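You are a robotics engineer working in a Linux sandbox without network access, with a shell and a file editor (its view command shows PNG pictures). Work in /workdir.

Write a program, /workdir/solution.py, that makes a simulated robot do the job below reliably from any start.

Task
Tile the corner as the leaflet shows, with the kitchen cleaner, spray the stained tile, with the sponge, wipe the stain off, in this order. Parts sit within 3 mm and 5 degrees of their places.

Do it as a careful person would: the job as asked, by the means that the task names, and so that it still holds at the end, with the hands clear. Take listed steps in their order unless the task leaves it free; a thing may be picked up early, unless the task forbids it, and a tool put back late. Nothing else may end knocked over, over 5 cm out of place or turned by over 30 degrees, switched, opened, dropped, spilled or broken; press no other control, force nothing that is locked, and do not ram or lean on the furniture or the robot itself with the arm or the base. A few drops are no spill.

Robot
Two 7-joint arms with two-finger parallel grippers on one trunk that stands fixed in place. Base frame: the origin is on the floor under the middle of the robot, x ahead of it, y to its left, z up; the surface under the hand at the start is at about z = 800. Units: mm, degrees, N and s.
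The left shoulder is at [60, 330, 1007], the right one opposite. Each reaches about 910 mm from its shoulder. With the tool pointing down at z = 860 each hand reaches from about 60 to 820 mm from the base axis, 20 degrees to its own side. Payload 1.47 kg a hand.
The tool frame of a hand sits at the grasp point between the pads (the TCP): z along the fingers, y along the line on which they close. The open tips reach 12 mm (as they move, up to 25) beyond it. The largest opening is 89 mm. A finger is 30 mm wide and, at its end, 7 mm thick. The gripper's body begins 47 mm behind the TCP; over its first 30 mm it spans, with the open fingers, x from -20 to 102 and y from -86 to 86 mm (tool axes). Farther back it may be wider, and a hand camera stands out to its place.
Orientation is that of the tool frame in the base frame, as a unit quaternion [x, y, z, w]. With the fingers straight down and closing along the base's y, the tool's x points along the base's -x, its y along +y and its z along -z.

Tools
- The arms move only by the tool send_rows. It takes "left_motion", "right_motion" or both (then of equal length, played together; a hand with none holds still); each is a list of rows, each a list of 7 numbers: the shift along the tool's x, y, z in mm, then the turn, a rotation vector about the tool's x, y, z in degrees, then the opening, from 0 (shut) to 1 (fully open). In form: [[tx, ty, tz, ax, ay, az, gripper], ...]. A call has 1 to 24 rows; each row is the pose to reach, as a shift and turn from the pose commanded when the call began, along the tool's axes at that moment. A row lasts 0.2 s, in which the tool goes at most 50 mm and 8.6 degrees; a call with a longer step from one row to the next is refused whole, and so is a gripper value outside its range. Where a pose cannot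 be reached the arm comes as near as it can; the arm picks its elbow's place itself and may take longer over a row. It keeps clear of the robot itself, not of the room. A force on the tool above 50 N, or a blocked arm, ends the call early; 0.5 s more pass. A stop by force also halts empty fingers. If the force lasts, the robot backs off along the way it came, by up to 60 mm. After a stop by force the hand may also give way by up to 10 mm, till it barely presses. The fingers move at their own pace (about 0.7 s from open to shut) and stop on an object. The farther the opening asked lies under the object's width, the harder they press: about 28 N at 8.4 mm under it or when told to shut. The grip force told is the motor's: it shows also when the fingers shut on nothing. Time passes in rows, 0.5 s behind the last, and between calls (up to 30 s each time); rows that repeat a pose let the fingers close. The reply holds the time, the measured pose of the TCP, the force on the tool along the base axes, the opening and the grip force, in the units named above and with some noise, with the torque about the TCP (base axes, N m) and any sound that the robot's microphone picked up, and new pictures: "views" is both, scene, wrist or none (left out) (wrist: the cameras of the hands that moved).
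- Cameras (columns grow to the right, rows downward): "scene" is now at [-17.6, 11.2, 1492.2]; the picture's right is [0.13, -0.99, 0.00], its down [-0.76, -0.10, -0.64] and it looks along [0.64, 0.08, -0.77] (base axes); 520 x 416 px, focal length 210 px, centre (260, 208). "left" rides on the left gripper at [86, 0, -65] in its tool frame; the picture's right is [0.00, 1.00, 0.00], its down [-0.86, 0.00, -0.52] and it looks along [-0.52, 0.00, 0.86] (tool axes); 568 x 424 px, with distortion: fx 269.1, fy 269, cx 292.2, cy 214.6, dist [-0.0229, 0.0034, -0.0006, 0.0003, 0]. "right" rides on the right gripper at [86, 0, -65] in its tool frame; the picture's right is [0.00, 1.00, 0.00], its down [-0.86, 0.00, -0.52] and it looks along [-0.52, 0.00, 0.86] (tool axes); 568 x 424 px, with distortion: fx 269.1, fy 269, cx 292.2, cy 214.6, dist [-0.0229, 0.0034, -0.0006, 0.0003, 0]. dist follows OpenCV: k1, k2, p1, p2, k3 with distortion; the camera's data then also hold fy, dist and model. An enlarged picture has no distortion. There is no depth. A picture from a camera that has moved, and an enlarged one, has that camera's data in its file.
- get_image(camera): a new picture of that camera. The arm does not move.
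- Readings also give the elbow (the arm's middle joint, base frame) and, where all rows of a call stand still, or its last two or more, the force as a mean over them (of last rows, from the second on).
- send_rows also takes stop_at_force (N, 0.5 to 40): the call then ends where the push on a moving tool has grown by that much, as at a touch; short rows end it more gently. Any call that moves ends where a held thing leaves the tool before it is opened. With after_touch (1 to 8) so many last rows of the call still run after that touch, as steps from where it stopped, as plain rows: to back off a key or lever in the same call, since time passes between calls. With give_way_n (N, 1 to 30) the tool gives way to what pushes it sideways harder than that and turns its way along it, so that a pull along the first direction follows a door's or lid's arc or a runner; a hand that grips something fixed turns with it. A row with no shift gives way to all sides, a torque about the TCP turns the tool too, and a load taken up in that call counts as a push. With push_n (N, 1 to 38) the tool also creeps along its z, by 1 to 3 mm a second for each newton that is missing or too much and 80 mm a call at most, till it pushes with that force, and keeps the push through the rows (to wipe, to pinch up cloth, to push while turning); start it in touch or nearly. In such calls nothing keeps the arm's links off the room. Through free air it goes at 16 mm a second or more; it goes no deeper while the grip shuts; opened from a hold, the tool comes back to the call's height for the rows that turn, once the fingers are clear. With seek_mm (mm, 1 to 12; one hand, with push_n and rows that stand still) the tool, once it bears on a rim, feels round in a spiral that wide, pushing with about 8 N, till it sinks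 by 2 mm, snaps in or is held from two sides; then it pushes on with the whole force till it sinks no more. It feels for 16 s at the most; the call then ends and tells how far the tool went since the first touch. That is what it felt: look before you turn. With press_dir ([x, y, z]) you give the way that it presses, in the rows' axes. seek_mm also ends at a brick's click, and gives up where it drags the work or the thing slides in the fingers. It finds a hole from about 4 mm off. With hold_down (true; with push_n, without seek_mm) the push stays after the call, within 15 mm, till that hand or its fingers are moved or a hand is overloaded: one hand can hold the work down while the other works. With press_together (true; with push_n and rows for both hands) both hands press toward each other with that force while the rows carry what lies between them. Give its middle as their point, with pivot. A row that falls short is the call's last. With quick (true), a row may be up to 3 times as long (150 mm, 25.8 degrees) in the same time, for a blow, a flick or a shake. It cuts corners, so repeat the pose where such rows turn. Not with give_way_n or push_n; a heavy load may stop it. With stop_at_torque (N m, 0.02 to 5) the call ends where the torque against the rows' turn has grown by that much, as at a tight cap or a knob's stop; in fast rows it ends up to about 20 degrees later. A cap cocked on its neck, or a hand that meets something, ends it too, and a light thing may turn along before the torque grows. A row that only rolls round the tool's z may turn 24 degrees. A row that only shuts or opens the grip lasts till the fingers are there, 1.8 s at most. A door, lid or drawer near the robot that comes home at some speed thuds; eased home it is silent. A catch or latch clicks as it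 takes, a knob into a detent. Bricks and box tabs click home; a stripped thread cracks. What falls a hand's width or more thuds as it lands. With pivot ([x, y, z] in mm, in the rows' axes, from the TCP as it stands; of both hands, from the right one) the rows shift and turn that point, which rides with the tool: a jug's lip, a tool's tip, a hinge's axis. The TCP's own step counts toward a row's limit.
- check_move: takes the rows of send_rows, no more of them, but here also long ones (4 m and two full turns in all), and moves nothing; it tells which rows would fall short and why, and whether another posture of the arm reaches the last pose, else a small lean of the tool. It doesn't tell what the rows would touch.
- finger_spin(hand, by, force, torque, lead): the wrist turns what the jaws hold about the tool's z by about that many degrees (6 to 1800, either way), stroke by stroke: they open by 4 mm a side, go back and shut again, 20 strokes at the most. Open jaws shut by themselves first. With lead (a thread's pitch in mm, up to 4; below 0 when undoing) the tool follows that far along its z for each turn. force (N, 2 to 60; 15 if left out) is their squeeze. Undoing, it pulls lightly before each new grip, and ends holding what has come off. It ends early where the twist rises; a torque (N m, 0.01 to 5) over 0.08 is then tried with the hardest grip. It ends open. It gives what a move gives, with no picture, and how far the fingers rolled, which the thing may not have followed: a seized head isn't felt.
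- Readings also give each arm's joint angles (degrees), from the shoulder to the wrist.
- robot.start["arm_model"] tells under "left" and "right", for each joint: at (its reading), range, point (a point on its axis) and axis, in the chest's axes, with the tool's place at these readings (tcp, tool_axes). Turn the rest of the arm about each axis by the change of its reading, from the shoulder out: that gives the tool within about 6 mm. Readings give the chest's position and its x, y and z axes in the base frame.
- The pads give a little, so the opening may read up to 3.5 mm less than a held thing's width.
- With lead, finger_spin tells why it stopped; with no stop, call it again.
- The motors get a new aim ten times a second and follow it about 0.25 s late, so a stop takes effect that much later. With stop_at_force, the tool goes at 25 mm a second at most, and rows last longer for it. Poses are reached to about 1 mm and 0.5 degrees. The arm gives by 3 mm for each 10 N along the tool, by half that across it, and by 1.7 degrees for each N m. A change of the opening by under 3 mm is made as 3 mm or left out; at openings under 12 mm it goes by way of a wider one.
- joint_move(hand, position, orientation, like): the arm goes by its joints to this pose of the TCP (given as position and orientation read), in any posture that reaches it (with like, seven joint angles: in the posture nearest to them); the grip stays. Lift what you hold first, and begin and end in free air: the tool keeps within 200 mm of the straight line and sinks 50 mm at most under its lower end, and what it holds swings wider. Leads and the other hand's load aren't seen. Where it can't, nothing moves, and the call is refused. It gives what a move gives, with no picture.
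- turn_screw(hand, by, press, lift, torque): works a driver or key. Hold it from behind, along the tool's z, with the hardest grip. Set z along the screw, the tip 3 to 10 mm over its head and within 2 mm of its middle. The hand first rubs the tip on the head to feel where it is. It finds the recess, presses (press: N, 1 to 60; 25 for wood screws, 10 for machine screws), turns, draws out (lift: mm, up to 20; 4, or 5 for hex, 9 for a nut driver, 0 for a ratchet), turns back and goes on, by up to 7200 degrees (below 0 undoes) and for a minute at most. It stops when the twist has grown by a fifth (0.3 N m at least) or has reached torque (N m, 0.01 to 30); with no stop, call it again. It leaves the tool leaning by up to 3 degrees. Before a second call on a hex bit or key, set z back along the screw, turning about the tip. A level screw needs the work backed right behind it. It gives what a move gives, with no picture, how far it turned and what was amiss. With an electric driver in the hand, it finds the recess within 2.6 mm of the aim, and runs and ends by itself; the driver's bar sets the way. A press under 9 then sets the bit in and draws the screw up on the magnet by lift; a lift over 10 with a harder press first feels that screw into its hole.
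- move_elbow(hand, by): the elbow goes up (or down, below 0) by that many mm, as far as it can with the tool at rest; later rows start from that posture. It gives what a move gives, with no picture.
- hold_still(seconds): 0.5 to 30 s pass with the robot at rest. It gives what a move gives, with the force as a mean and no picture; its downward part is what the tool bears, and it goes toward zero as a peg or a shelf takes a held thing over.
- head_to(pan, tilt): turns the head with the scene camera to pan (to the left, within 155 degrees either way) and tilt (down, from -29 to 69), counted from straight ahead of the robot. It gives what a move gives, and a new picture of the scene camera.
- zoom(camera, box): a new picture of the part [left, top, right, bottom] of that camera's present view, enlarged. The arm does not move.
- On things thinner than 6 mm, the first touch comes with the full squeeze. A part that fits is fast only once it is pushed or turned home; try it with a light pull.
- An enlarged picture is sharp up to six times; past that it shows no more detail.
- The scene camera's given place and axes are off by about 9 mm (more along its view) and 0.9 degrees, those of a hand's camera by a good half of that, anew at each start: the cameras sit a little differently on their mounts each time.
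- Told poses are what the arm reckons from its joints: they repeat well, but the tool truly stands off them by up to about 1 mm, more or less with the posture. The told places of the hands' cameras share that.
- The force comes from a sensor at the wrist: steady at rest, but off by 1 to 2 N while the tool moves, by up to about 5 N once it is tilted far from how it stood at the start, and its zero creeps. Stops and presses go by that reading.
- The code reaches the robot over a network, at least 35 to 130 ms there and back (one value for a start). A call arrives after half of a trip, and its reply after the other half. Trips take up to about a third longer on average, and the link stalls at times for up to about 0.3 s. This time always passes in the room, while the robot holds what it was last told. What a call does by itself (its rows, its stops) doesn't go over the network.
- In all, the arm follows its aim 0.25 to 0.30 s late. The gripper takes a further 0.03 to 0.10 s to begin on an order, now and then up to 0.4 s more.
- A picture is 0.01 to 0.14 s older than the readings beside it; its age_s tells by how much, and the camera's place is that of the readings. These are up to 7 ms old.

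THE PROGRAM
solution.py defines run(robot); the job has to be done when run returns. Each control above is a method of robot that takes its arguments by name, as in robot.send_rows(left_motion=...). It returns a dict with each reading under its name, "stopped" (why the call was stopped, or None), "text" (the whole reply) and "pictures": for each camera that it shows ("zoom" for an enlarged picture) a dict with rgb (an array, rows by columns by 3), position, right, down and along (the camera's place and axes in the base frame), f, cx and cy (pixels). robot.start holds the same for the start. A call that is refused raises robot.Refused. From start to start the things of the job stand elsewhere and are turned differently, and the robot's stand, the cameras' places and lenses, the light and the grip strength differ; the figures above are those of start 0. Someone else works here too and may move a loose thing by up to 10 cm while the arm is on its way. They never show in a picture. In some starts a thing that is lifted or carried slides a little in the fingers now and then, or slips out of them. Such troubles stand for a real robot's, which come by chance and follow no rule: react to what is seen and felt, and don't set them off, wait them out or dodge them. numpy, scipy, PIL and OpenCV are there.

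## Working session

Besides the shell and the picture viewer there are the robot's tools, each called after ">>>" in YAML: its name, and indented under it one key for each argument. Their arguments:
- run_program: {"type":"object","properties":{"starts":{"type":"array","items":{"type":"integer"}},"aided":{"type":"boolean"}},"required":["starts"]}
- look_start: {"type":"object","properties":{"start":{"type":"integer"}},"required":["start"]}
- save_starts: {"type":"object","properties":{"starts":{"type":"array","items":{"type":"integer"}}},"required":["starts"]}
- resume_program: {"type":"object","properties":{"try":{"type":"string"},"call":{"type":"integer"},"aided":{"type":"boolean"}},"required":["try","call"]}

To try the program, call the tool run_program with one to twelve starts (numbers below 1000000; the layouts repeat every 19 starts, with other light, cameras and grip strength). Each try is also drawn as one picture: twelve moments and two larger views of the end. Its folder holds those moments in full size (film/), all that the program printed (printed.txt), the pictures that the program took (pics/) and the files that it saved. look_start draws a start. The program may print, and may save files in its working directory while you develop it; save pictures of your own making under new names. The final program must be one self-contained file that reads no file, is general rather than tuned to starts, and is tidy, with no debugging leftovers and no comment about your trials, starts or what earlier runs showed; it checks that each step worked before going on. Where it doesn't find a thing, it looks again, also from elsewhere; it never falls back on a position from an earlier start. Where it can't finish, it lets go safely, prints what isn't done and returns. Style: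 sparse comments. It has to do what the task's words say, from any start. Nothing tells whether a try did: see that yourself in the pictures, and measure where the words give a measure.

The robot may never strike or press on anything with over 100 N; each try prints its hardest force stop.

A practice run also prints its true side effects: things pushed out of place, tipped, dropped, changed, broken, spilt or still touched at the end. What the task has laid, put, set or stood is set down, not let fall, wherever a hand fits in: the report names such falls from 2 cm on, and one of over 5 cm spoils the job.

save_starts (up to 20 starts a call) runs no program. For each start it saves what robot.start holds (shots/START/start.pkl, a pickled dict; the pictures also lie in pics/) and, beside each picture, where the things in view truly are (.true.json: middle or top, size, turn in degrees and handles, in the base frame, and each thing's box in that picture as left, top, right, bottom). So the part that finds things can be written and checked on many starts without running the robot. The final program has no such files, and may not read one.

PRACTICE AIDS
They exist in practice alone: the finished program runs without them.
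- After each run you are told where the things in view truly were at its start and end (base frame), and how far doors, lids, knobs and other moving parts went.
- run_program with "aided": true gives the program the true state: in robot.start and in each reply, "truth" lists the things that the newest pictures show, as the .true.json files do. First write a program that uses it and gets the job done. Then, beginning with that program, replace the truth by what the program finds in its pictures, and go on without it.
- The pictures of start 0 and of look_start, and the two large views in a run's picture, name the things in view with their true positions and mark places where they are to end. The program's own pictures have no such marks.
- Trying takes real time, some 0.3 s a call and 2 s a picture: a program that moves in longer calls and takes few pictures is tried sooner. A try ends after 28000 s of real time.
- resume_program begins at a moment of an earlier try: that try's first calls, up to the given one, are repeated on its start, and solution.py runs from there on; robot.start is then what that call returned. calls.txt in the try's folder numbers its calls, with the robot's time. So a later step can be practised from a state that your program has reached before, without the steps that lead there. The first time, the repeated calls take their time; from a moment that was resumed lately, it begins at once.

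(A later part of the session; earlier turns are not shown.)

```bash
cd /workdir; cat > lib0.py <<'EOF'
import numpy as np, cv2, pickle
from scipy.spatial.transform import Rotation as Rot

DOWN = np.diag([-1.0, 1.0, -1.0])
def rot(axis, deg):
    a = {'x':[1,0,0],'y':[0,1,0],'z':[0,0,1]}[axis] if isinstance(axis,str) else axis
    a = np.array(a,float); a/=np.linalg.norm(a)
    return Rot.from_rotvec(a*np.radians(deg)).as_matrix()
CAM_P = np.array([86.,0,-65])
CAM_R = np.array([[0,1,0],[-0.857,0,-0.515],[-0.515,0,0.857]]).T
def cam_pose(eye, target, downhint):
    z=np.array(target,float)-eye; z/=np.linalg.norm(z)
    y=np.array(downhint,float); y-=z*(y@z); y/=np.linalg.norm(y)
    Rc=np.column_stack([np.cross(y,z),y,z])
    R=Rot.from_matrix(Rc@CAM_R.T).as_matrix()
    return np.array(eye)-R@CAM_P, R
class Arm:
    def __init__(s, robot, side):
        s.r=robot; s.side=side; s.take(robot.start); s.g=min(1,s.w/89)
    def take(s, rep):
        s.rep=rep
        s.p=np.array(rep[s.side+'_position']); s.R=Rot.from_quat(rep[s.side+'_orientation']).as_matrix()
        s.w=rep[s.side+'_width']; s.f=np.array(rep[s.side+'_ft_force'])
    def rows(s, way, step=40, astep=7):
        rows=[]; p,R=s.p,s.R
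        for q,Q,g in way:
            q=np.array(q,float)
            rv=Rot.from_matrix(R.T@Q).as_rotvec()
            n=max(1,int(np.ceil(max(np.linalg.norm(q-p)/step,np.degrees(np.linalg.norm(rv))/astep))))
            for i in range(1,n+1):
                rows.append((p+(q-p)*i/n, R@Rot.from_rotvec(rv*i/n).as_matrix(), g))
            p,R=q,Q
        return rows
    def rel(s, rows):
        return [[*map(float,s.R.T@(p-s.p)),*map(float,Rot.from_matrix(s.R.T@R).as_rotvec(degrees=True)),float(g)] for p,R,g in rows]
    def path(s, way, step=40, astep=7, views='none', **kw):
        rows=s.rows(way,step,astep)
        while rows:
            part,rows=rows[:24],rows[24:]
            rep=s.r.send_rows(**{s.side+'_motion':s.rel(part)},views=views if not rows else 'none',**kw)
            s.take(rep); s.g=part[-1][2]
            if rep['stopped']:
                print('STOP',s.side,rep['stopped']); break
        return rep
    def go(s,p,R=None,g=None,**kw):
        return s.path([(p,s.R if R is None else R,s.g if g is None else g)],**kw)
def truth(rep,name):
    return [t for t in rep['truth'] if t['name']==name] if isinstance(rep['truth'],list) else [t for t in rep['truth']['things'] if t['name']==name]
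EOF
cat > ex.py <<'EOF'
def run(robot):
    print(robot.start['truth'])
    R=Arm(robot,'right'); L=Arm(robot,'left')
    B=np.array([355,-10,0.])
    lf=B+[64,-616,933]
    n=np.array([np.cos(np.radians(160)),np.sin(np.radians(160)),0])
    z=robot.zoom(camera='scene',box=[260,40,410,180]); print(z['text'])
    eye=lf+np.array([-200,90,260])
    p,Q=cam_pose(eye,lf,[1,-0.3,0]); print(p,Q)
    rep=R.go(p,Q,views='wrist'); print(rep['text'])
    for b in ([100,40,300,190],[280,40,480,190],[100,170,300,320],[280,170,480,320]):
        robot.zoom(camera='right',box=b)
EOF
cat lib0.py ex.py > solution.py
```

```text
(no output)
```

>>> run_program:
  starts: [10]
  aided: true

```text
start 10: the program ran to its end; ended at 2 s after 6 calls; force stops 0; side effects: none; picture: runs/003_start10/film.png
truly, at the start (base frame, mm): white floor tile middle [285.0, 285.0, 824.0], turned 0.0 degrees; white floor tile middle [258.0, 155.0, 824.0], turned -90.0 degrees; white floor tile middle [258.0, -139.0, 824.0], turned -90.0 degrees; white floor tile middle [258.0, -286.0, 824.0], turned -90.0 degrees; grey floor tile middle [432.0, 265.0, 824.0], turned 0.0 degrees; grey floor tile middle [432.0, 335.0, 824.0], turned 0.0 degrees; grey floor tile middle [258.0, 8.0, 824.0], turned -90.0 degrees; skirting tile middle [479.0, -286.0, 863.0], turned -90.0 degrees; stained tile middle [335.0, -286.0, 863.0], turned -90.0 degrees; skirting tile middle [383.0, -286.0, 863.0], turned -90.0 degrees; skirting tile middle [431.0, -286.0, 863.0], turned -90.0 degrees; kitchen cleaner middle [841.0, -432.0, 935.0], turned 151.0 degrees; sponge middle [655.0, -316.0, 816.0]; corner panel middle [406.0, 10.0, 873.0], turned -90.0 degrees; tiling board middle [355.0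, -10.0, 816.0], turned -90.0 degrees; blue nozzle middle [728.0, 23.0, 1068.0], turned to 0.0 degrees (shut 0.0, open 90.0)
truly, at the end (base frame, mm): white floor tile middle [285.0, 285.0, 824.0], turned 0.0 degrees; white floor tile middle [258.0, 155.0, 824.0], turned -90.0 degrees; white floor tile middle [258.0, -139.0, 824.0], turned -90.0 degrees; white floor tile middle [258.0, -286.0, 824.0], turned -90.0 degrees; grey floor tile middle [432.0, 265.0, 824.0], turned 0.0 degrees; grey floor tile middle [432.0, 335.0, 824.0], turned 0.0 degrees; grey floor tile middle [258.0, 8.0, 824.0], turned -90.0 degrees; skirting tile middle [479.0, -286.0, 863.0], turned -90.0 degrees; stained tile middle [335.0, -286.0, 863.0], turned -90.0 degrees; skirting tile middle [383.0, -286.0, 863.0], turned -90.0 degrees; skirting tile middle [431.0, -286.0, 863.0], turned -90.0 degrees; kitchen cleaner middle [841.0, -432.0, 935.0], turned 151.0 degrees; sponge middle [655.0, -316.0, 816.0]; tiling leaflet middle [414.0, -627.0, 933.0], turned -111.0 degrees; corner panel middle [406.0, 10.0, 873.0], turned -90.0 degrees; tiling board middle [355.0, -10.0, 816.0], turned -90.0 degrees
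truly, parts that move: blue nozzle turns from 0 (shut) to 90 (open) degrees: 0 at the start, 0 to 0 on the way, 0 at the end
, 'centre': [258.0, 8.0, 824.0], 'size': [113.0, 36.0, 10.0], 'yaw': -90.0, 'tilt': 0, 'foot_top_z': [819.0, 829.0]}, {'name': 'skirting tile', 'centre': [479.0, -286.0, 863.0], 'size': [113.0, 9.0, 105.0], 'yaw': -90.0, 'tilt': 0, 'foot_top_z': [811.0, 916.0]}, {'name': 'stained tile', 'centre': [335.0, -286.0, 863.0], 'size': [113.0, 9.0, 105.0], 'yaw': -90.0, 'tilt': 0, 'foot_top_z': [811.0, 916.0]}, {'name': 'skirting tile', 'centre': [383.0, -286.0, 863.0], 'size': [113.0, 9.0, 105.0], 'yaw': -90.0, 'tilt': 0, 'foot_top_z': [811.0, 916.0]}, {'name': 'skirting tile', 'centre': [431.0, -286.0, 863.0], 'size': [113.0, 9.0, 105.0], 'yaw': -90.0, 'tilt': 0, 'foot_top_z': [811.0, 916.0]}, {'name': 'kitchen cleaner', 'centre': [841.0, -432.0, 935.0], 'size': [111.0, 58.0, 270.0], 'yaw': 151.0, 'tilt': 0, 'foot_top_z': [800.0, 1070.0]}, {'name': 'sponge', 'centre': [655.0, -316.0, 816.0], 'corners': [[695.0, -280.0, 803.0], [637.0, -265.0, 803.0], [614.0, -351.0, 817.0], [672.0, -367.0, 803.0]], 'top_z': 832.0}, {'name': 'corner panel', 'centre': [406.0, 10.0, 873.0], 'size': [383.0, 151.0, 125.0], 'yaw': -90.0, 'tilt': 0, 'foot_top_z': [811.0, 936.0]}, {'name': 'tiling board', 'centre': [355.0, -10.0, 816.0], 'size': [760.0, 300.0, 33.0], 'yaw': -90.0, 'tilt': 0, 'foot_top_z': [800.0, 833.0]}, {'name': 'blue nozzle', 'centre': [728.0, 23.0, 1068.0], 'handles': [[728.0, 24.0, 1068.0]], 'moves': 'turns', 'axis': [-0.12, -0.99, 0.0], 'pivot': [727.0, 19.0, 1068.0], 'now': 0.0, 'shut_open': [0.0, 90.0]}]
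2.97 times; it has an f, cx and cy of its own
[ 308.25243279 -568.64695823 1142.11602059] [[-0.95152007  0.28560892  0.1141801 ]
 [ 0.26804886  0.95202973 -0.14761163]
 [-0.15086205 -0.10984958 -0.98243255]]
clock: 2.0
left_position: [383.4, 80.9, 1149.0]
left_orientation: [0.0, 1.0, 0.0, 0.0]
left_ft_force: [0.5, 0.4, -0.2]
left_moment: [-0.06, 0.08, -0.01]
left_width: 88.9
left_finger_force: 0.1
left_joint angles: [35.5, -11.5, 1.8, 99.2, 0.3, 92.3, -142.7]
left_elbow: [52.9, 332.9, 1305.1]
right_position: [308.5, -568.8, 1141.2]
right_orientation: [0.141, 0.986, -0.065, 0.067]
right_ft_force: [0.2, 0.0, 0.0]
right_moment: [0.0, 0.02, 0.0]
right_width: 88.9
right_finger_force: 0.0
right_joint angles: [51.9, -66.9, -38.4, 115.4, -51.3, 113.8, -156.5]
right_elbow: [-70.9, -549.1, 1160.0]
right joints allow a turn about the tool's z of: [360.0, -40.0]
chest position: [0.0, 0.2, 1007.1]
chest axes: [[1.0, -0.0001, 0.0], [0.0001, 1.0, -0.0001], [0.0, 0.0001, 1.0]]
```

```bash
cd /workdir; ls -R runs/003_start10; cat runs/003_start10/calls.txt
```

```text
runs/003_start10:
calls.txt
film
film.png
pics
printed.txt
solution.py

runs/003_start10/film:
00_0s.png
01_0s.png
02_0s.png
03_0s.png
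04_0s.png
05_0s.png
06_2s.png
07_2s.png
08_2s.png
09_2s.png
10_2s.png
11_2s.png

runs/003_start10/pics:
000_left.json
000_left.png
000_right.json
000_right.png
000_scene.json
000_scene.png
001_zoom.json
001_zoom.png
002_right.json
002_right.png
003_zoom.json
003_zoom.png
004_zoom.json
004_zoom.png
005_zoom.json
005_zoom.png
006_zoom.json
006_zoom.png
1 0.0 s zoom
2 2.0 s send_rows
3 2.1 s zoom
4 2.1 s zoom
5 2.2 s zoom
6 2.3 s zoom
```

View /workdir/runs/003_start10/film.png

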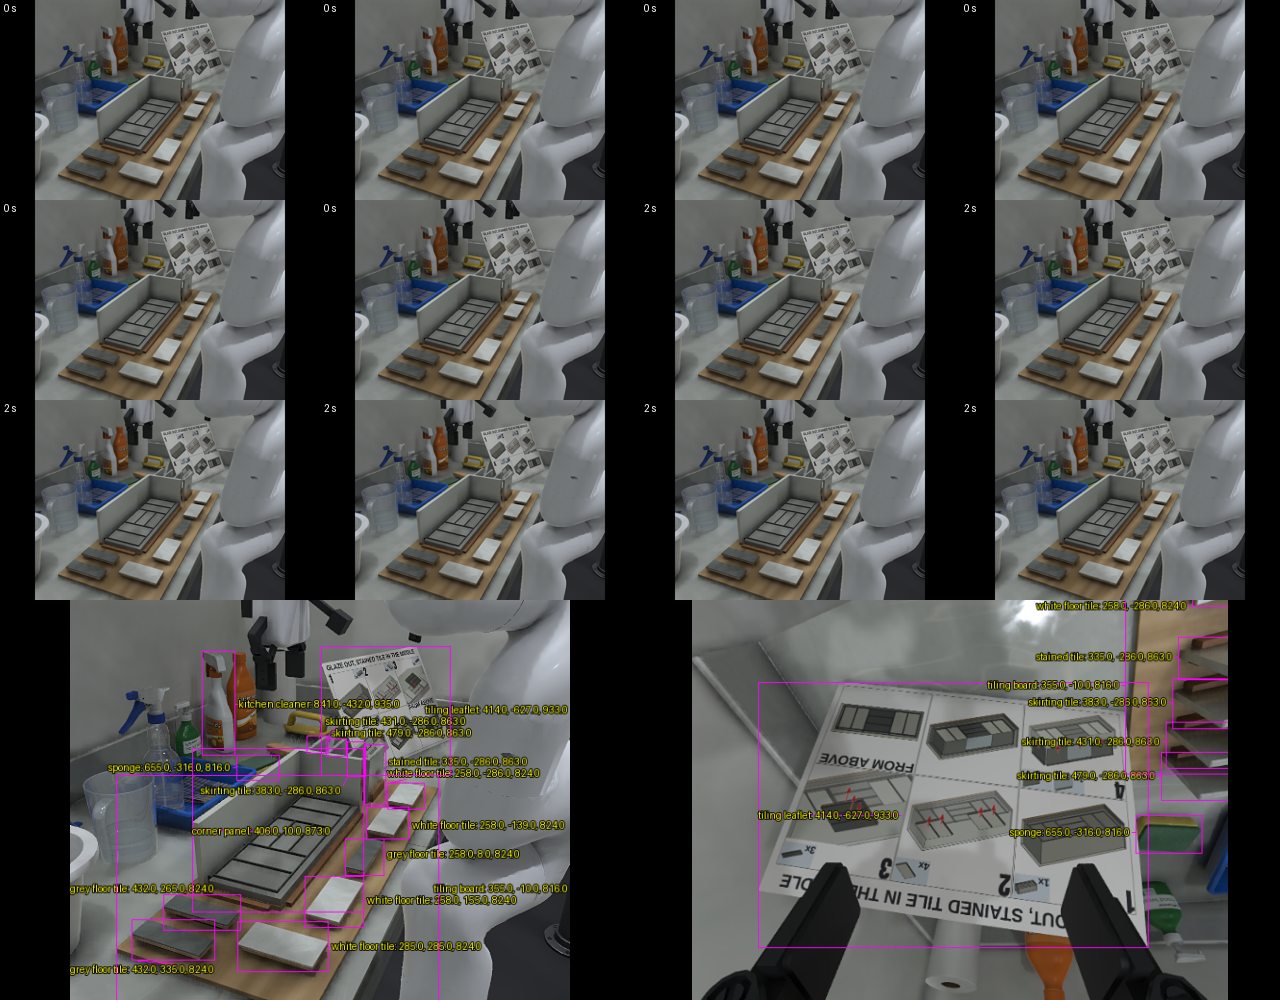

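```bash
cd /workdir; python3 -c "
import cv2,numpy as np
d='runs/003_start10/pics/'
ims=[cv2.imread(d+f'00{i}_zoom.png')[::-1,::-1] for i in (6,5,4,3)]
print([i.shape for i in ims])
m=np.vstack([np.hstack(ims[:2]),np.hstack(ims[2:])])
cv2.imwrite('v/a.png',cv2.resize(np.clip(m*1.5,0,255).astype('uint8'),None,fx=1.4,fy=1.4,interpolation=cv2.INTER_CUBIC))
"; cat runs/003_start10/pics/003_zoom.json
```

```text
[(421, 568, 3), (421, 568, 3), (421, 568, 3), (421, 568, 3)]
{"position": [219.0, -536.4, 1192.0], "right": [0.2875, 0.9514, -0.1096], "down": [0.7544, -0.1545, 0.638], "along": [0.5901, -0.2661, -0.7622], "f": 739.7, "cx": 542.5, "cy": 488.7, "age_s": 0.044}
```

View /workdir/v/a.png

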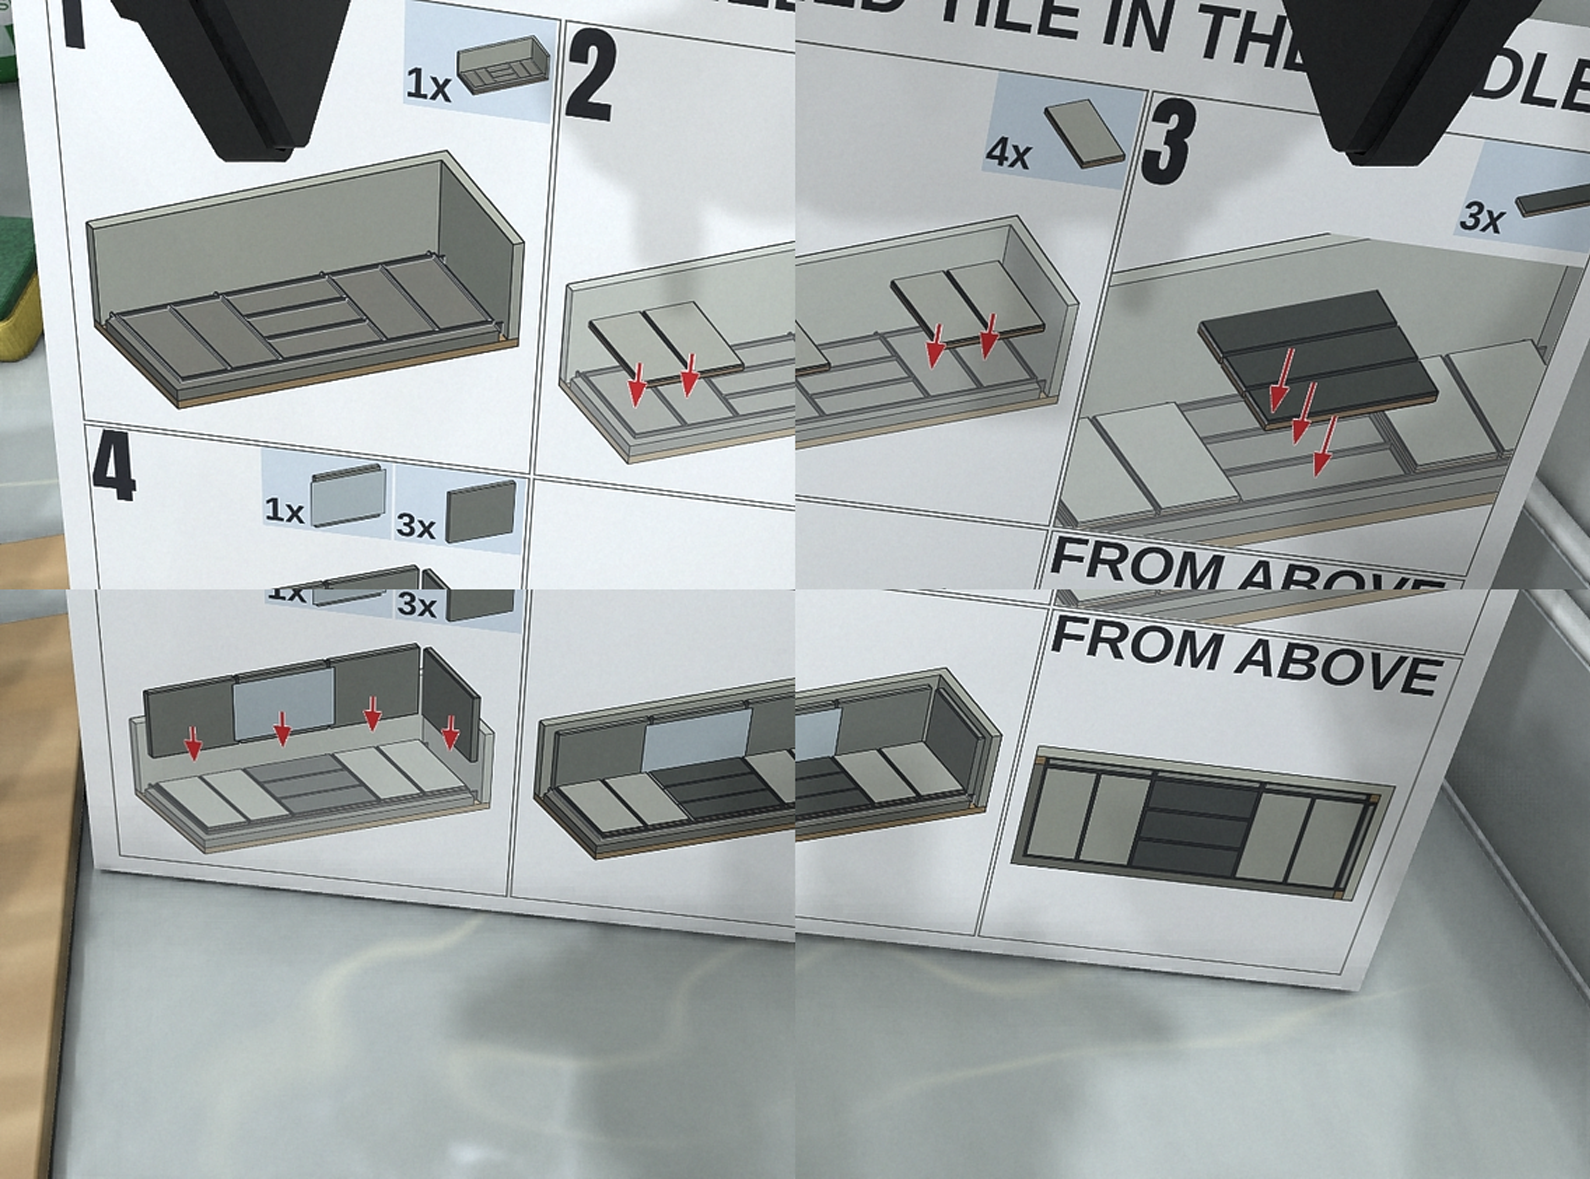

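```bash
cd /workdir; cat > ex.py <<'EOF'
def show(rep):
    for t in rep.get('truth',[]):
        if 'tile' not in t['name']: print('   ',t)
def run(robot):
    R=Arm(robot,'right'); L=Arm(robot,'left')
    def look(A,eye,tg,hint,zooms=()):
        p,Q=cam_pose(np.array(eye,float),tg,hint)
        rep=A.go(p,Q,views='wrist'); print(p.round(),A.p,rep[A.side+'_joint angles'])
        show(rep)
        for b in zooms: show(robot.zoom(camera=A.side,box=b))
    c=[[184,80,384,230]]
    look(L,[340,10,1100],[410,10,830],[1,0,0],[[100,100,300,250],[280,100,480,250]])
    look(L,[250,130,1010],[420,130,830],[1,0,0],[[184,140,384,290]])
    look(L,[380,330,1010],[440,170,830],[0,-1,0],[[184,140,384,290]])
    L.go([380,300,1150],DOWN)
    look(R,[280,-60,1050],[440,-140,830],[1,-0.5,0],[[184,140,384,290]])
    look(R,[170,-286,1050],[400,-286,860],[1,0,0],[[184,140,384,290]])
    look(R,[380,-286,1150],[410,-286,860],[1,0,0],[[184,140,384,290]])
    look(R,[560,-380,1250],[841,-432,980],[1,0,0],[[184,100,384,250]])
    look(R,[700,-400,1330],[841,-432,1040],[1,0,0],[[214,150,354,255]])
EOF
cat lib0.py ex.py > solution.py
```

```text
(no output)
```

>>> run_program:
  starts: [10]
  aided: true

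```text
start 10: the program ran to its end; ended at 20 s after 18 calls; force stops 0; side effects: none; picture: runs/004_start10/film.png
truly, at the start (base frame, mm): white floor tile middle [285.0, 285.0, 824.0], turned 0.0 degrees; white floor tile middle [258.0, 155.0, 824.0], turned -90.0 degrees; white floor tile middle [258.0, -139.0, 824.0], turned -90.0 degrees; white floor tile middle [258.0, -286.0, 824.0], turned -90.0 degrees; grey floor tile middle [432.0, 265.0, 824.0], turned 0.0 degrees; grey floor tile middle [432.0, 335.0, 824.0], turned 0.0 degrees; grey floor tile middle [258.0, 8.0, 824.0], turned -90.0 degrees; skirting tile middle [479.0, -286.0, 863.0], turned -90.0 degrees; stained tile middle [335.0, -286.0, 863.0], turned -90.0 degrees; skirting tile middle [383.0, -286.0, 863.0], turned -90.0 degrees; skirting tile middle [431.0, -286.0, 863.0], turned -90.0 degrees; kitchen cleaner middle [841.0, -432.0, 935.0], turned 151.0 degrees; sponge middle [655.0, -316.0, 816.0]; corner panel middle [406.0, 10.0, 873.0], turned -90.0 degrees; tiling board middle [355.0, -10.0, 816.0], turned -90.0 degrees; blue nozzle middle [728.0, 23.0, 1068.0], turned to 0.0 degrees (shut 0.0, open 90.0)
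truly, at the end (base frame, mm): white floor tile middle [285.0, 285.0, 824.0], turned 0.0 degrees; white floor tile middle [258.0, 155.0, 824.0], turned -90.0 degrees; white floor tile middle [258.0, -139.0, 824.0], turned -90.0 degrees; white floor tile middle [258.0, -286.0, 824.0], turned -90.0 degrees; grey floor tile middle [432.0, 265.0, 824.0], turned 0.0 degrees; grey floor tile middle [432.0, 335.0, 824.0], turned 0.0 degrees; grey floor tile middle [258.0, 8.0, 824.0], turned -90.0 degrees; skirting tile middle [479.0, -286.0, 863.0], turned -90.0 degrees; stained tile middle [335.0, -286.0, 863.0], turned -90.0 degrees; skirting tile middle [383.0, -286.0, 863.0], turned -90.0 degrees; skirting tile middle [431.0, -286.0, 863.0], turned -90.0 degrees; kitchen cleaner middle [841.0, -432.0, 935.0], turned 151.0 degrees; sponge middle [655.0, -316.0, 816.0]; kitchen cleaner trigger middle [873.0, -450.0, 1025.0], turned to -0.0 degrees (shut 0.0, open 20.0); lid middle [840.0, -560.0, 1039.0], turned -98.0 degrees; soap dispenser pump middle [860.0, -300.0, 958.0], slid to -0.0 (shut 0.0, open 13.0)
truly, parts that move: blue nozzle turns from 0 (shut) to 90 (open) degrees: 0 at the start, 0 to 0 on the way, 0 at the end; kitchen cleaner trigger turns from 0 (shut) to 20 (open) degrees: -0 at the start, -0 to -0 on the way, -0 at the end; soap dispenser pump slides from 0 (shut) to 13 (open) mm: -0 at the start, -0 to -0 on the way, -0 at the end
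0, 817.0], [672.0, -367.0, 803.0]], 'top_z': 832.0}
    {'name': 'kitchen cleaner trigger', 'centre': [873.0, -450.0, 1025.0], 'handles': [[879.0, -453.0, 1020.0]], 'moves': 'turns', 'axis': [0.49, 0.87, 0.0], 'pivot': [869.0, -448.0, 1048.0], 'now': -0.0, 'shut_open': [0.0, 20.0]}
    {'name': 'lid', 'centre': [840.0, -560.0, 1039.0], 'size': [40.0, 40.0, 24.0], 'yaw': -98.0, 'tilt': 0, 'foot_top_z': [1027.0, 1051.0]}
    {'name': 'soap dispenser pump', 'centre': [860.0, -300.0, 958.0], 'handles': [[860.0, -310.0, 965.0]], 'moves': 'slides', 'axis': [0.0, 0.0, -1.0], 'now': -0.0, 'shut_open': [0.0, 13.0]}
[ 780. -408. 1258.] [ 670.9 -388.7 1215.5] [160.4, -41.4, -114.4, 29.4, -58.3, 110.4, -175.4]
    {'name': 'kitchen cleaner', 'centre': [841.0, -432.0, 935.0], 'size': [111.0, 58.0, 270.0], 'yaw': 151.0, 'tilt': 0, 'foot_top_z': [800.0, 1070.0]}
    {'name': 'sponge', 'centre': [655.0, -316.0, 816.0], 'corners': [[695.0, -280.0, 803.0], [637.0, -265.0, 803.0], [614.0, -351.0, 817.0], [672.0, -367.0, 803.0]], 'top_z': 832.0}
    {'name': 'kitchen cleaner trigger', 'centre': [873.0, -450.0, 1025.0], 'handles': [[879.0, -453.0, 1020.0]], 'moves': 'turns', 'axis': [0.49, 0.87, 0.0], 'pivot': [869.0, -448.0, 1048.0], 'now': -0.0, 'shut_open': [0.0, 20.0]}
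    {'name': 'lid', 'centre': [840.0, -560.0, 1039.0], 'size': [40.0, 40.0, 24.0], 'yaw': -98.0, 'tilt': 0, 'foot_top_z': [1027.0, 1051.0]}
    {'name': 'soap dispenser pump', 'centre': [860.0, -300.0, 958.0], 'handles': [[860.0, -310.0, 965.0]], 'moves': 'slides', 'axis': [0.0, 0.0, -1.0], 'now': -0.0, 'shut_open': [0.0, 13.0]}
    {'name': 'kitchen cleaner', 'centre': [841.0, -432.0, 935.0], 'size': [111.0, 58.0, 270.0], 'yaw': 151.0, 'tilt': 0, 'foot_top_z': [800.0, 1070.0]}
    {'name': 'sponge', 'centre': [655.0, -316.0, 816.0], 'corners': [[695.0, -280.0, 803.0], [637.0, -265.0, 803.0], [614.0, -351.0, 817.0], [672.0, -367.0, 803.0]], 'top_z': 832.0}
    {'name': 'kitchen cleaner trigger', 'centre': [873.0, -450.0, 1025.0], 'handles': [[879.0, -453.0, 1020.0]], 'moves': 'turns', 'axis': [0.49, 0.87, 0.0], 'pivot': [869.0, -448.0, 1048.0], 'now': -0.0, 'shut_open': [0.0, 20.0]}
    {'name': 'lid', 'centre': [840.0, -560.0, 1039.0], 'size': [40.0, 40.0, 24.0], 'yaw': -98.0, 'tilt': 0, 'foot_top_z': [1027.0, 1051.0]}
    {'name': 'soap dispenser pump', 'centre': [860.0, -300.0, 958.0], 'handles': [[860.0, -310.0, 965.0]], 'moves': 'slides', 'axis': [0.0, 0.0, -1.0], 'now': -0.0, 'shut_open': [0.0, 13.0]}
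```

```bash
cd /workdir; cat > mont.py <<'EOF'
import sys,cv2,numpy as np,glob
# usage: mont.py out cols scale flip files...
out,cols,sc,flip=sys.argv[1],int(sys.argv[2]),float(sys.argv[3]),int(sys.argv[4])
ims=[]
for f in sys.argv[5:]:
    im=cv2.imread(f)
    if flip and 'scene' not in f and 'film' not in f: im=im[::-1,::-1].copy()
    g=min(2.0,max(1,200/np.percentile(im,97)))
    im=np.clip(im*g,0,255).astype('uint8')
    c=np.zeros((430,570,3),'uint8'); s=min(570/im.shape[1],430/im.shape[0],1)
    if s<1: im=cv2.resize(im,None,fx=s,fy=s,interpolation=cv2.INTER_AREA)
    c[:im.shape[0],:im.shape[1]]=im[:430,:570]
    c=cv2.resize(c,None,fx=sc,fy=sc,interpolation=cv2.INTER_CUBIC if sc>1 else cv2.INTER_AREA)
    cv2.putText(c,f.split('/')[-1][:-4],(4,14),0,0.5,(0,255,255),1)
    ims.append(c)
while len(ims)%cols: ims.append(ims[0]*0)
cv2.imwrite(out,np.vstack([np.hstack(ims[i:i+cols]) for i in range(0,len(ims),cols)]))
EOF
ls runs/004_start10/pics/*.png; grep -v name runs/004_start10/printed.txt; d=runs/004_start10/pics; python3 mont.py v/a.png 2 1.4 1 $d/00[2357]*.png;  python3 mont.py v/b.png 2 1.4 1 $d/*zoom.png
```

```text
runs/004_start10/pics/000_left.png
runs/004_start10/pics/000_right.png
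runs/004_start10/pics/000_scene.png
runs/004_start10/pics/001_left.png
runs/004_start10/pics/002_zoom.png
runs/004_start10/pics/003_zoom.png
runs/004_start10/pics/004_left.png
runs/004_start10/pics/005_zoom.png
runs/004_start10/pics/006_left.png
runs/004_start10/pics/008_zoom.png
runs/004_start10/pics/010_right.png
runs/004_start10/pics/012_zoom.png
runs/004_start10/pics/013_right.png
runs/004_start10/pics/014_zoom.png
runs/004_start10/pics/015_right.png
runs/004_start10/pics/016_zoom.png
runs/004_start10/pics/017_right.png
runs/004_start10/pics/019_zoom.png
runs/004_start10/pics/020_right.png
runs/004_start10/pics/021_zoom.png
[ 404.   10. 1013.] [ 404.5   10.4 1014.3] [35.5, 9.1, 2.5, 96.9, 9.5, 87.0, -143.5]
[348. 130. 965.] [347.  129.9 964.3] [33.8, -31.0, 4.8, 148.8, -6.3, 52.6, -138.5]
[396. 235. 962.] [387.  214.4 963.1] [124.9, -116.0, -43.5, 149.5, -85.0, 127.0, -175.3]
[ 364. -102.  998.] [ 363.6 -101.9  997.1] [70.3, -23.2, -25.5, 133.0, -19.2, 67.2, -99.6]
[ 273. -286. 1017.] [ 273.9 -286.7 1015.7] [58.6, -83.5, -19.9, 160.5, -35.3, 89.0, -129.5]
[ 430. -286. 1055.] [ 431.  -285.7 1054.7] [106.3, -26.3, -84.6, 99.0, -15.3, 107.2, -153.8]
[ 660. -388. 1210.] [ 659.1 -387.6 1209.9] [141.6, -34.7, -105.8, 52.1, -51.1, 100.9, -168.8]
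[ 780. -408. 1258.] [ 670.9 -388.7 1215.5] [160.4, -41.4, -114.4, 29.4, -58.3, 110.4, -175.4]
```

```bash
cd /workdir; d=runs/004_start10/pics; python3 mont.py v/a.png 2 1.4 1 $d/00[1-5]*.png $d/008*.png;  python3 mont.py v/b.png 3 1.0 1 $d/01[0-9]*.png $d/021*.png
```

```text
(no output)
```

View /workdir/v/a.png

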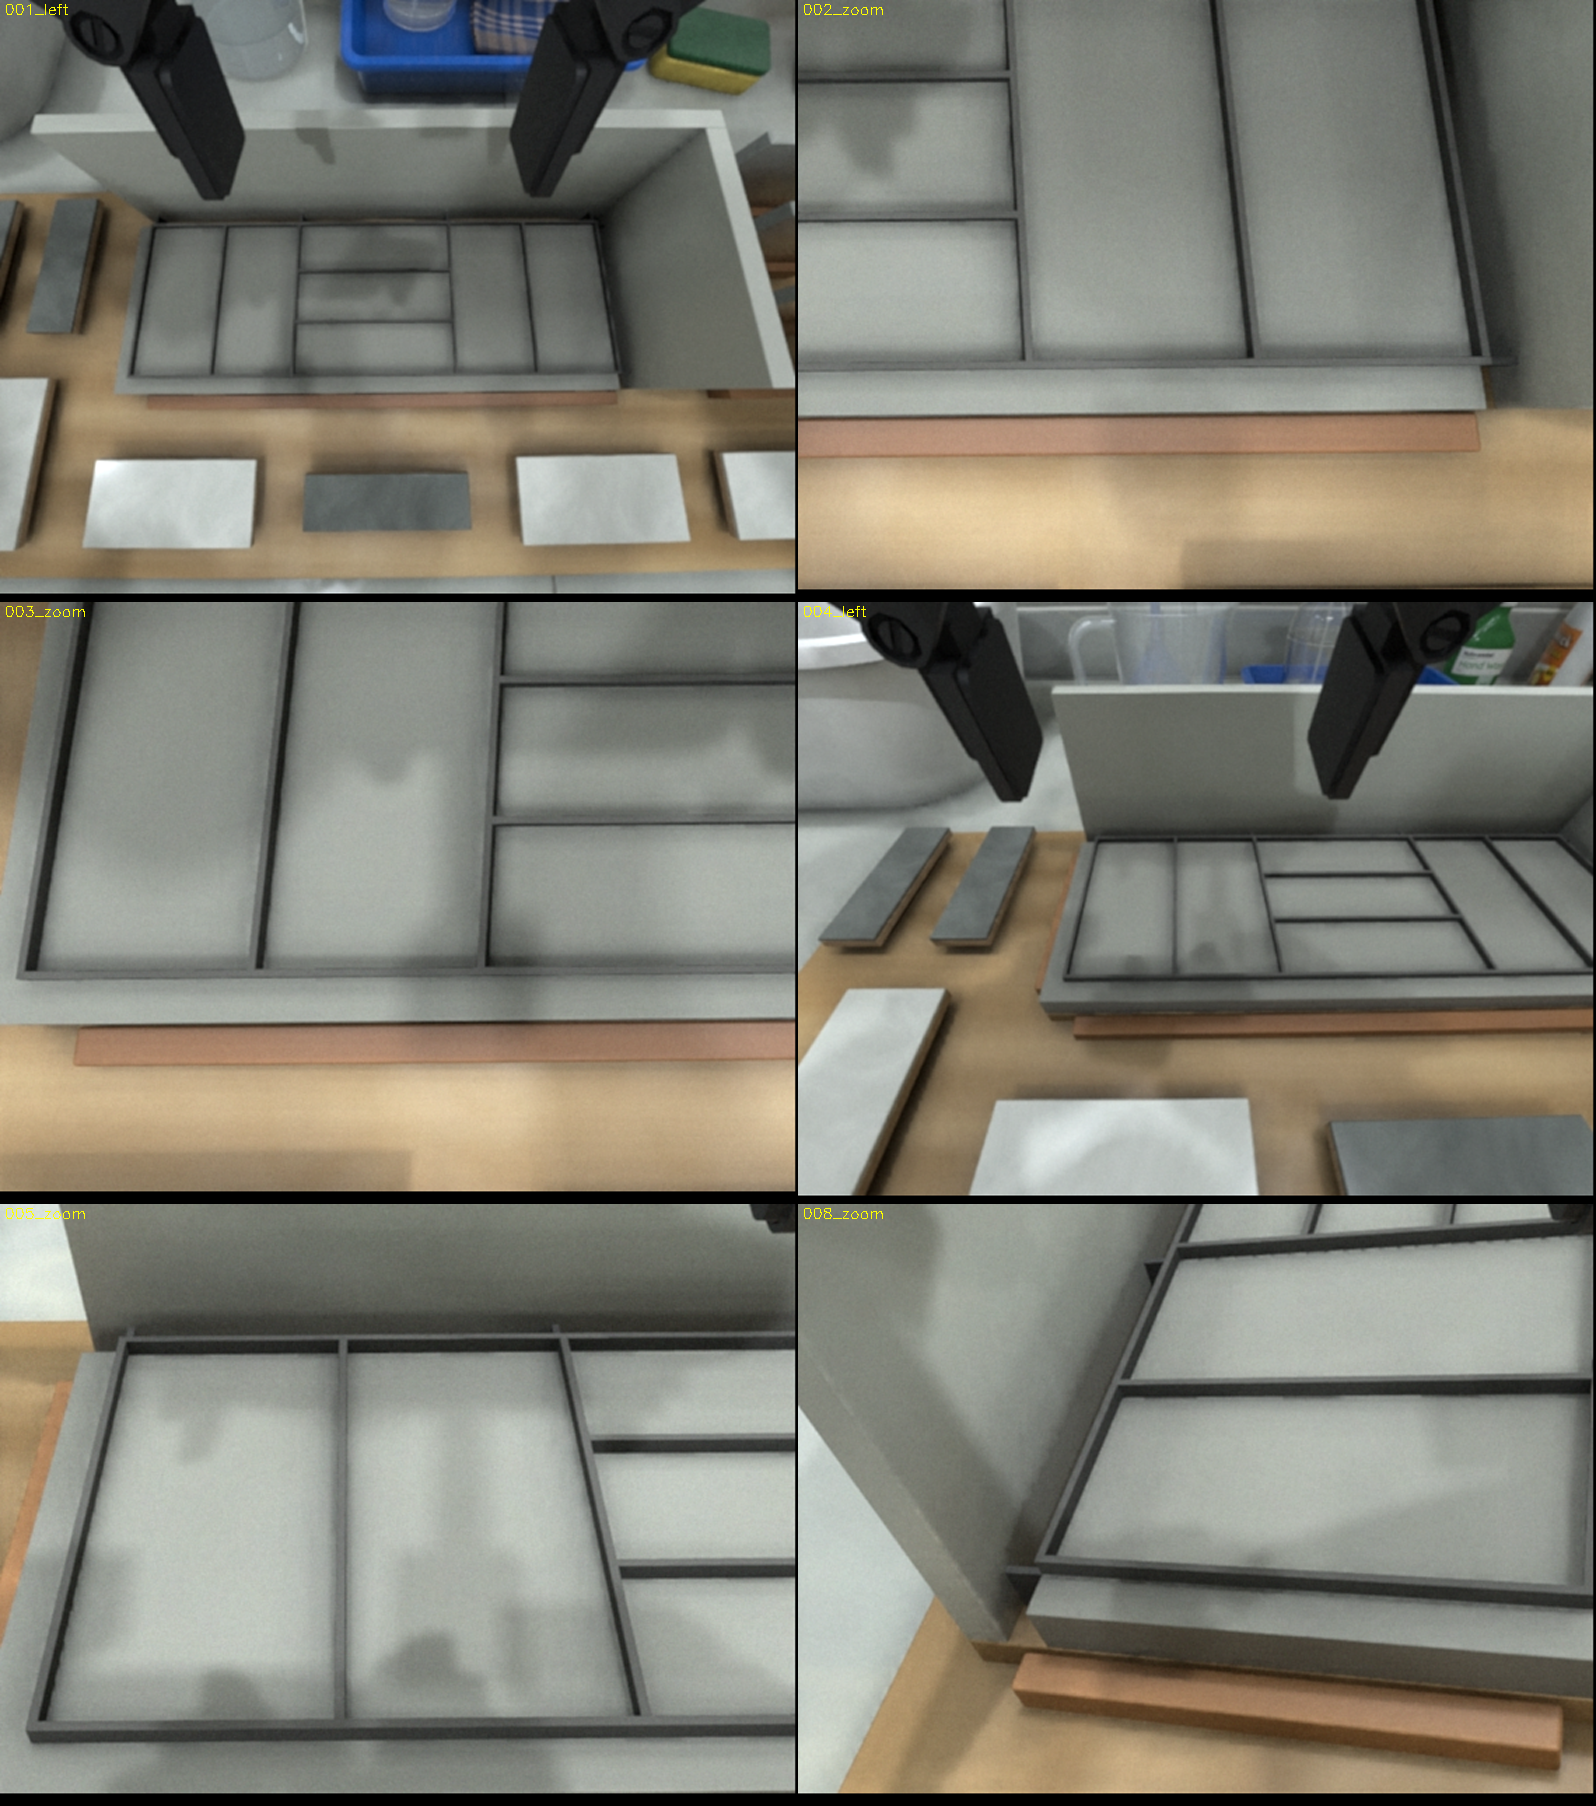

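View /workdir/v/b.png

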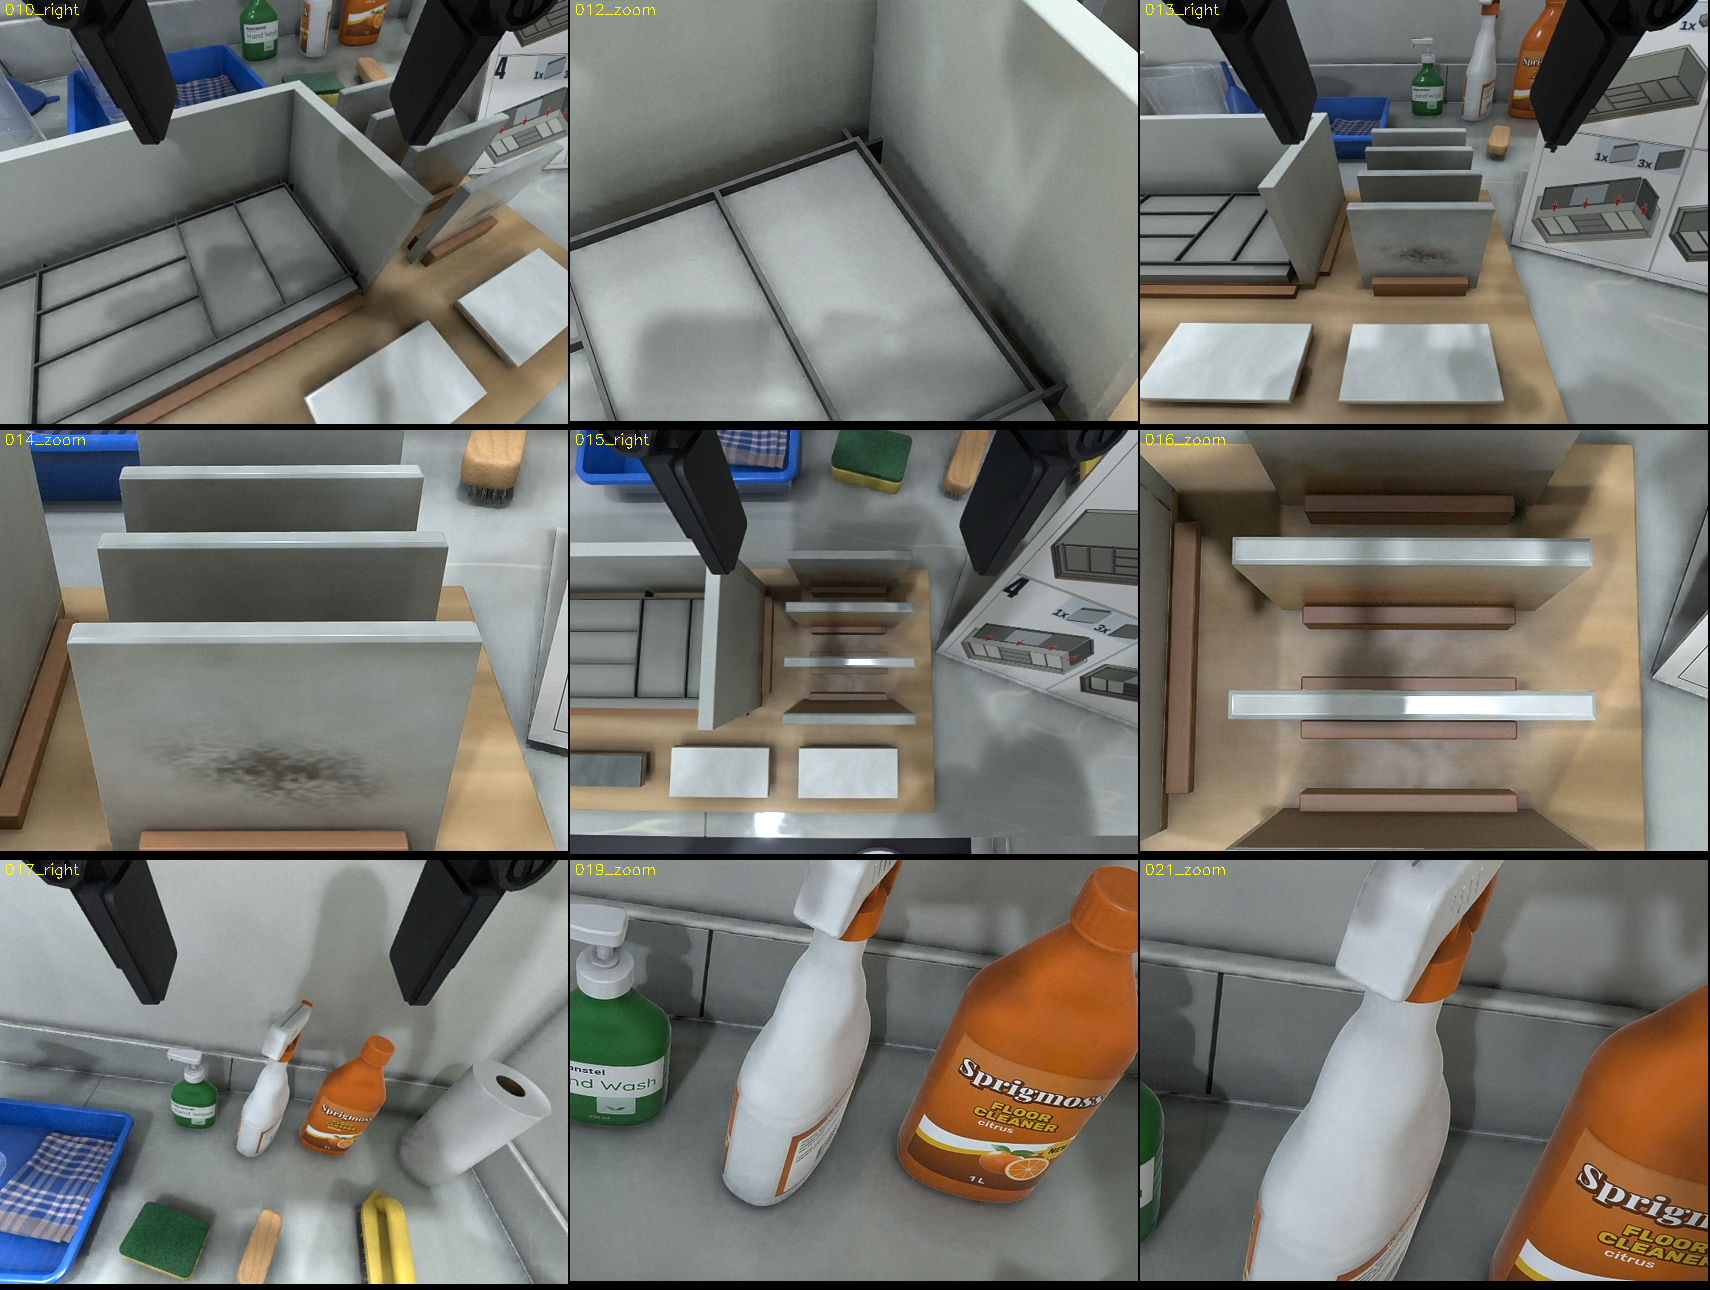

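```bash
cd /workdir; cat > dv.py <<'EOF'
import json,cv2,numpy as np
def load(f):
    d=json.load(open(f[:-4]+'.json'))
    for k in ('position','right','down','along'): d[k]=np.array(d[k])
    d['rgb']=cv2.imread(f)[...,::-1].copy()
    return d
def proj(p,X):
    X=np.asarray(X,float)-p['position']
    z=X@p['along']; x=X@p['right']/z; y=X@p['down']/z
    if 'dist' in p:
        k1,k2,p1,p2,k3=p['dist']; r=x*x+y*y; k=1+r*(k1+r*(k2+r*k3))
        x,y=x*k+2*p1*x*y+p2*(r+2*x*x), y*k+p1*(r+2*y*y)+2*p2*x*y
    return np.stack([p['f']*x+p['cx'],p.get('fy',p['f'])*y+p['cy']],-1)
def ray(p,uv):
    uv=np.asarray(uv,float).reshape(-1,2)
    K=np.array([[p['f'],0,p['cx']],[0,p.get('fy',p['f']),p['cy']],[0,0,1]])
    n=cv2.undistortPoints(uv[:,None],K,np.array(p.get('dist',[0]*5),float))[:,0]
    d=n[:,:1]*p['right']+n[:,1:]*p['down']+p['along']
    return d/np.linalg.norm(d,axis=1)[:,None]
def hit(p,uv,val,ax=2):
    d=ray(p,uv); return p['position']+d*((val-p['position'][ax])/d[:,ax])[:,None]
def tri(obs):
    A=np.zeros((3,3));b=np.zeros(3)
    for p,uv in obs:
        d=ray(p,uv)[0]; M=np.eye(3)-np.outer(d,d); A+=M; b+=M@p['position']
    X=np.linalg.solve(A,b)
    return X,[np.round(proj(p,X)-uv,1) for p,uv in obs]
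EOF
python3 -c "
from dv import *
np.set_printoptions(precision=1,suppress=True)
d='runs/004_start10/pics/'
P={n:load(d+n+'.png') for n in ['001_left','002_zoom','003_zoom','004_left','005_zoom','008_zoom']}
def u(n,x,y):
    ox,oy={'001_left':(0,0),'002_zoom':(798,0),'003_zoom':(0,602),'004_left':(798,602),'005_zoom':(0,1204),'008_zoom':(798,1204)}[n]
    h,w=P[n]['rgb'].shape[:2]
    return P[n],np.array([w-1-(x-ox)/1.4,h-1-(y-oy)/1.4])
print('front left outer top',tri([u('003_zoom',17,977),u('005_zoom',27,1727)]))
print('back left outer top',tri([u('001_left',153,223),u('005_zoom',119,1337),u('008_zoom',1035,1561)]))
print('front left inner floor',tri([u('003_zoom',41,969),u('005_zoom',49,1719)]))
print('slab fl',tri([u('001_left',113,394),u('004_left',1041,1004)]))
for z in (830,835,840):
  print(z)
  for n,x,y in [('003_zoom',17,977),('003_zoom',253,968),('003_zoom',478,966),('002_zoom',1022,359),('002_zoom',1254,358),('002_zoom',1484,357),('002_zoom',1517,361),('002_zoom',900,75),('002_zoom',900,215),('001_left',153,223),('001_left',598,222)]:
    print(hit(*u(n,x,y),z))
"
python3 - <<'EOF'
import json
S=set()
for i in range(19):
    T={}
    for c in ['scene','left','right']:
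        for t in json.load(open(f'/workdir/shots/{i}/pics/000_{c}.true.json'))['things']:
            T[(t['name'],tuple(t['centre']))]=t
    c=[t for t in T.values() if t['name']=='corner panel'][0]['centre']
    for t in T.values():
        if 'tile' in t['name']: S.add((t['name'],t['centre'][0]-c[0],t['centre'][1]-c[1],t['centre'][2],t['yaw'],t['tilt']))
for s in sorted(S): print(s)
EOF
```

```text
front left outer top (array([350.4, 190.4, 838.1]), [array([6.2, 2.7]), array([-6.3, -5.2])])
back left outer top (array([460.7, 187.5, 843.7]), [array([ 3.4, -0.6]), array([-12.1,  -0.6]), array([ 2.7, -4.4])])
front left inner floor (array([352.7, 186.7, 836.4]), [array([8. , 3.5]), array([-8.1, -6.6])])
slab fl (array([338.2, 200.5, 832. ]), [array([1.1, 0.5]), array([-1.2, -1. ])])
830
[[349.8 193.6 830. ]]
[[352.  134.3 830. ]]
[[352.5  77.4 830. ]]
[[353.6 -37.7 830. ]]
[[353.9 -96.6 830. ]]
[[ 354.2 -155.   830. ]]
[[ 353.2 -163.2  830. ]]
[[429.5  -8.  830. ]]
[[390.7  -7.4 830. ]]
[[467.9 193.2 830. ]]
[[ 468.6 -157.3  830. ]]
835
[[349.6 190.2 835. ]]
[[351.8 132.  835. ]]
[[352.3  76.1 835. ]]
[[353.4 -36.8 835. ]]
[[353.6 -94.6 835. ]]
[[ 353.9 -151.9  835. ]]
[[ 352.9 -160.   835. ]]
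[[427.8  -7.7 835. ]]
[[389.8  -7.  835. ]]
[[465.5 189.8 835. ]]
[[ 466.3 -154.2  835. ]]
840
[[349.4 186.8 840. ]]
[[351.5 129.7 840. ]]
[[352.   74.9 840. ]]
[[353.1 -35.9 840. ]]
[[353.4 -92.6 840. ]]
[[ 353.6 -148.8  840. ]]
[[ 352.6 -156.7  840. ]]
[[426.1  -7.3 840. ]]
[[388.8  -6.7 840. ]]
[[463.1 186.4 840. ]]
[[ 463.9 -151.1  840. ]]
('grey floor tile', -148.0, -2.0, 824.0, -90.0, 0)
('grey floor tile', 26.0, 255.0, 824.0, 0.0, 0)
('grey floor tile', 26.0, 325.0, 824.0, 0.0, 0)
('skirting tile', -23.0, -296.0, 863.0, -90.0, 0)
('skirting tile', 25.0, -296.0, 863.0, -90.0, 0)
('skirting tile', 73.0, -296.0, 863.0, -90.0, 0)
('stained tile', -71.0, -296.0, 863.0, -90.0, 0)
('white floor tile', -148.0, -296.0, 824.0, -90.0, 0)
('white floor tile', -148.0, -149.0, 824.0, -90.0, 0)
('white floor tile', -148.0, 145.0, 824.0, -90.0, 0)
('white floor tile', -121.0, 275.0, 824.0, 0.0, 0)
```

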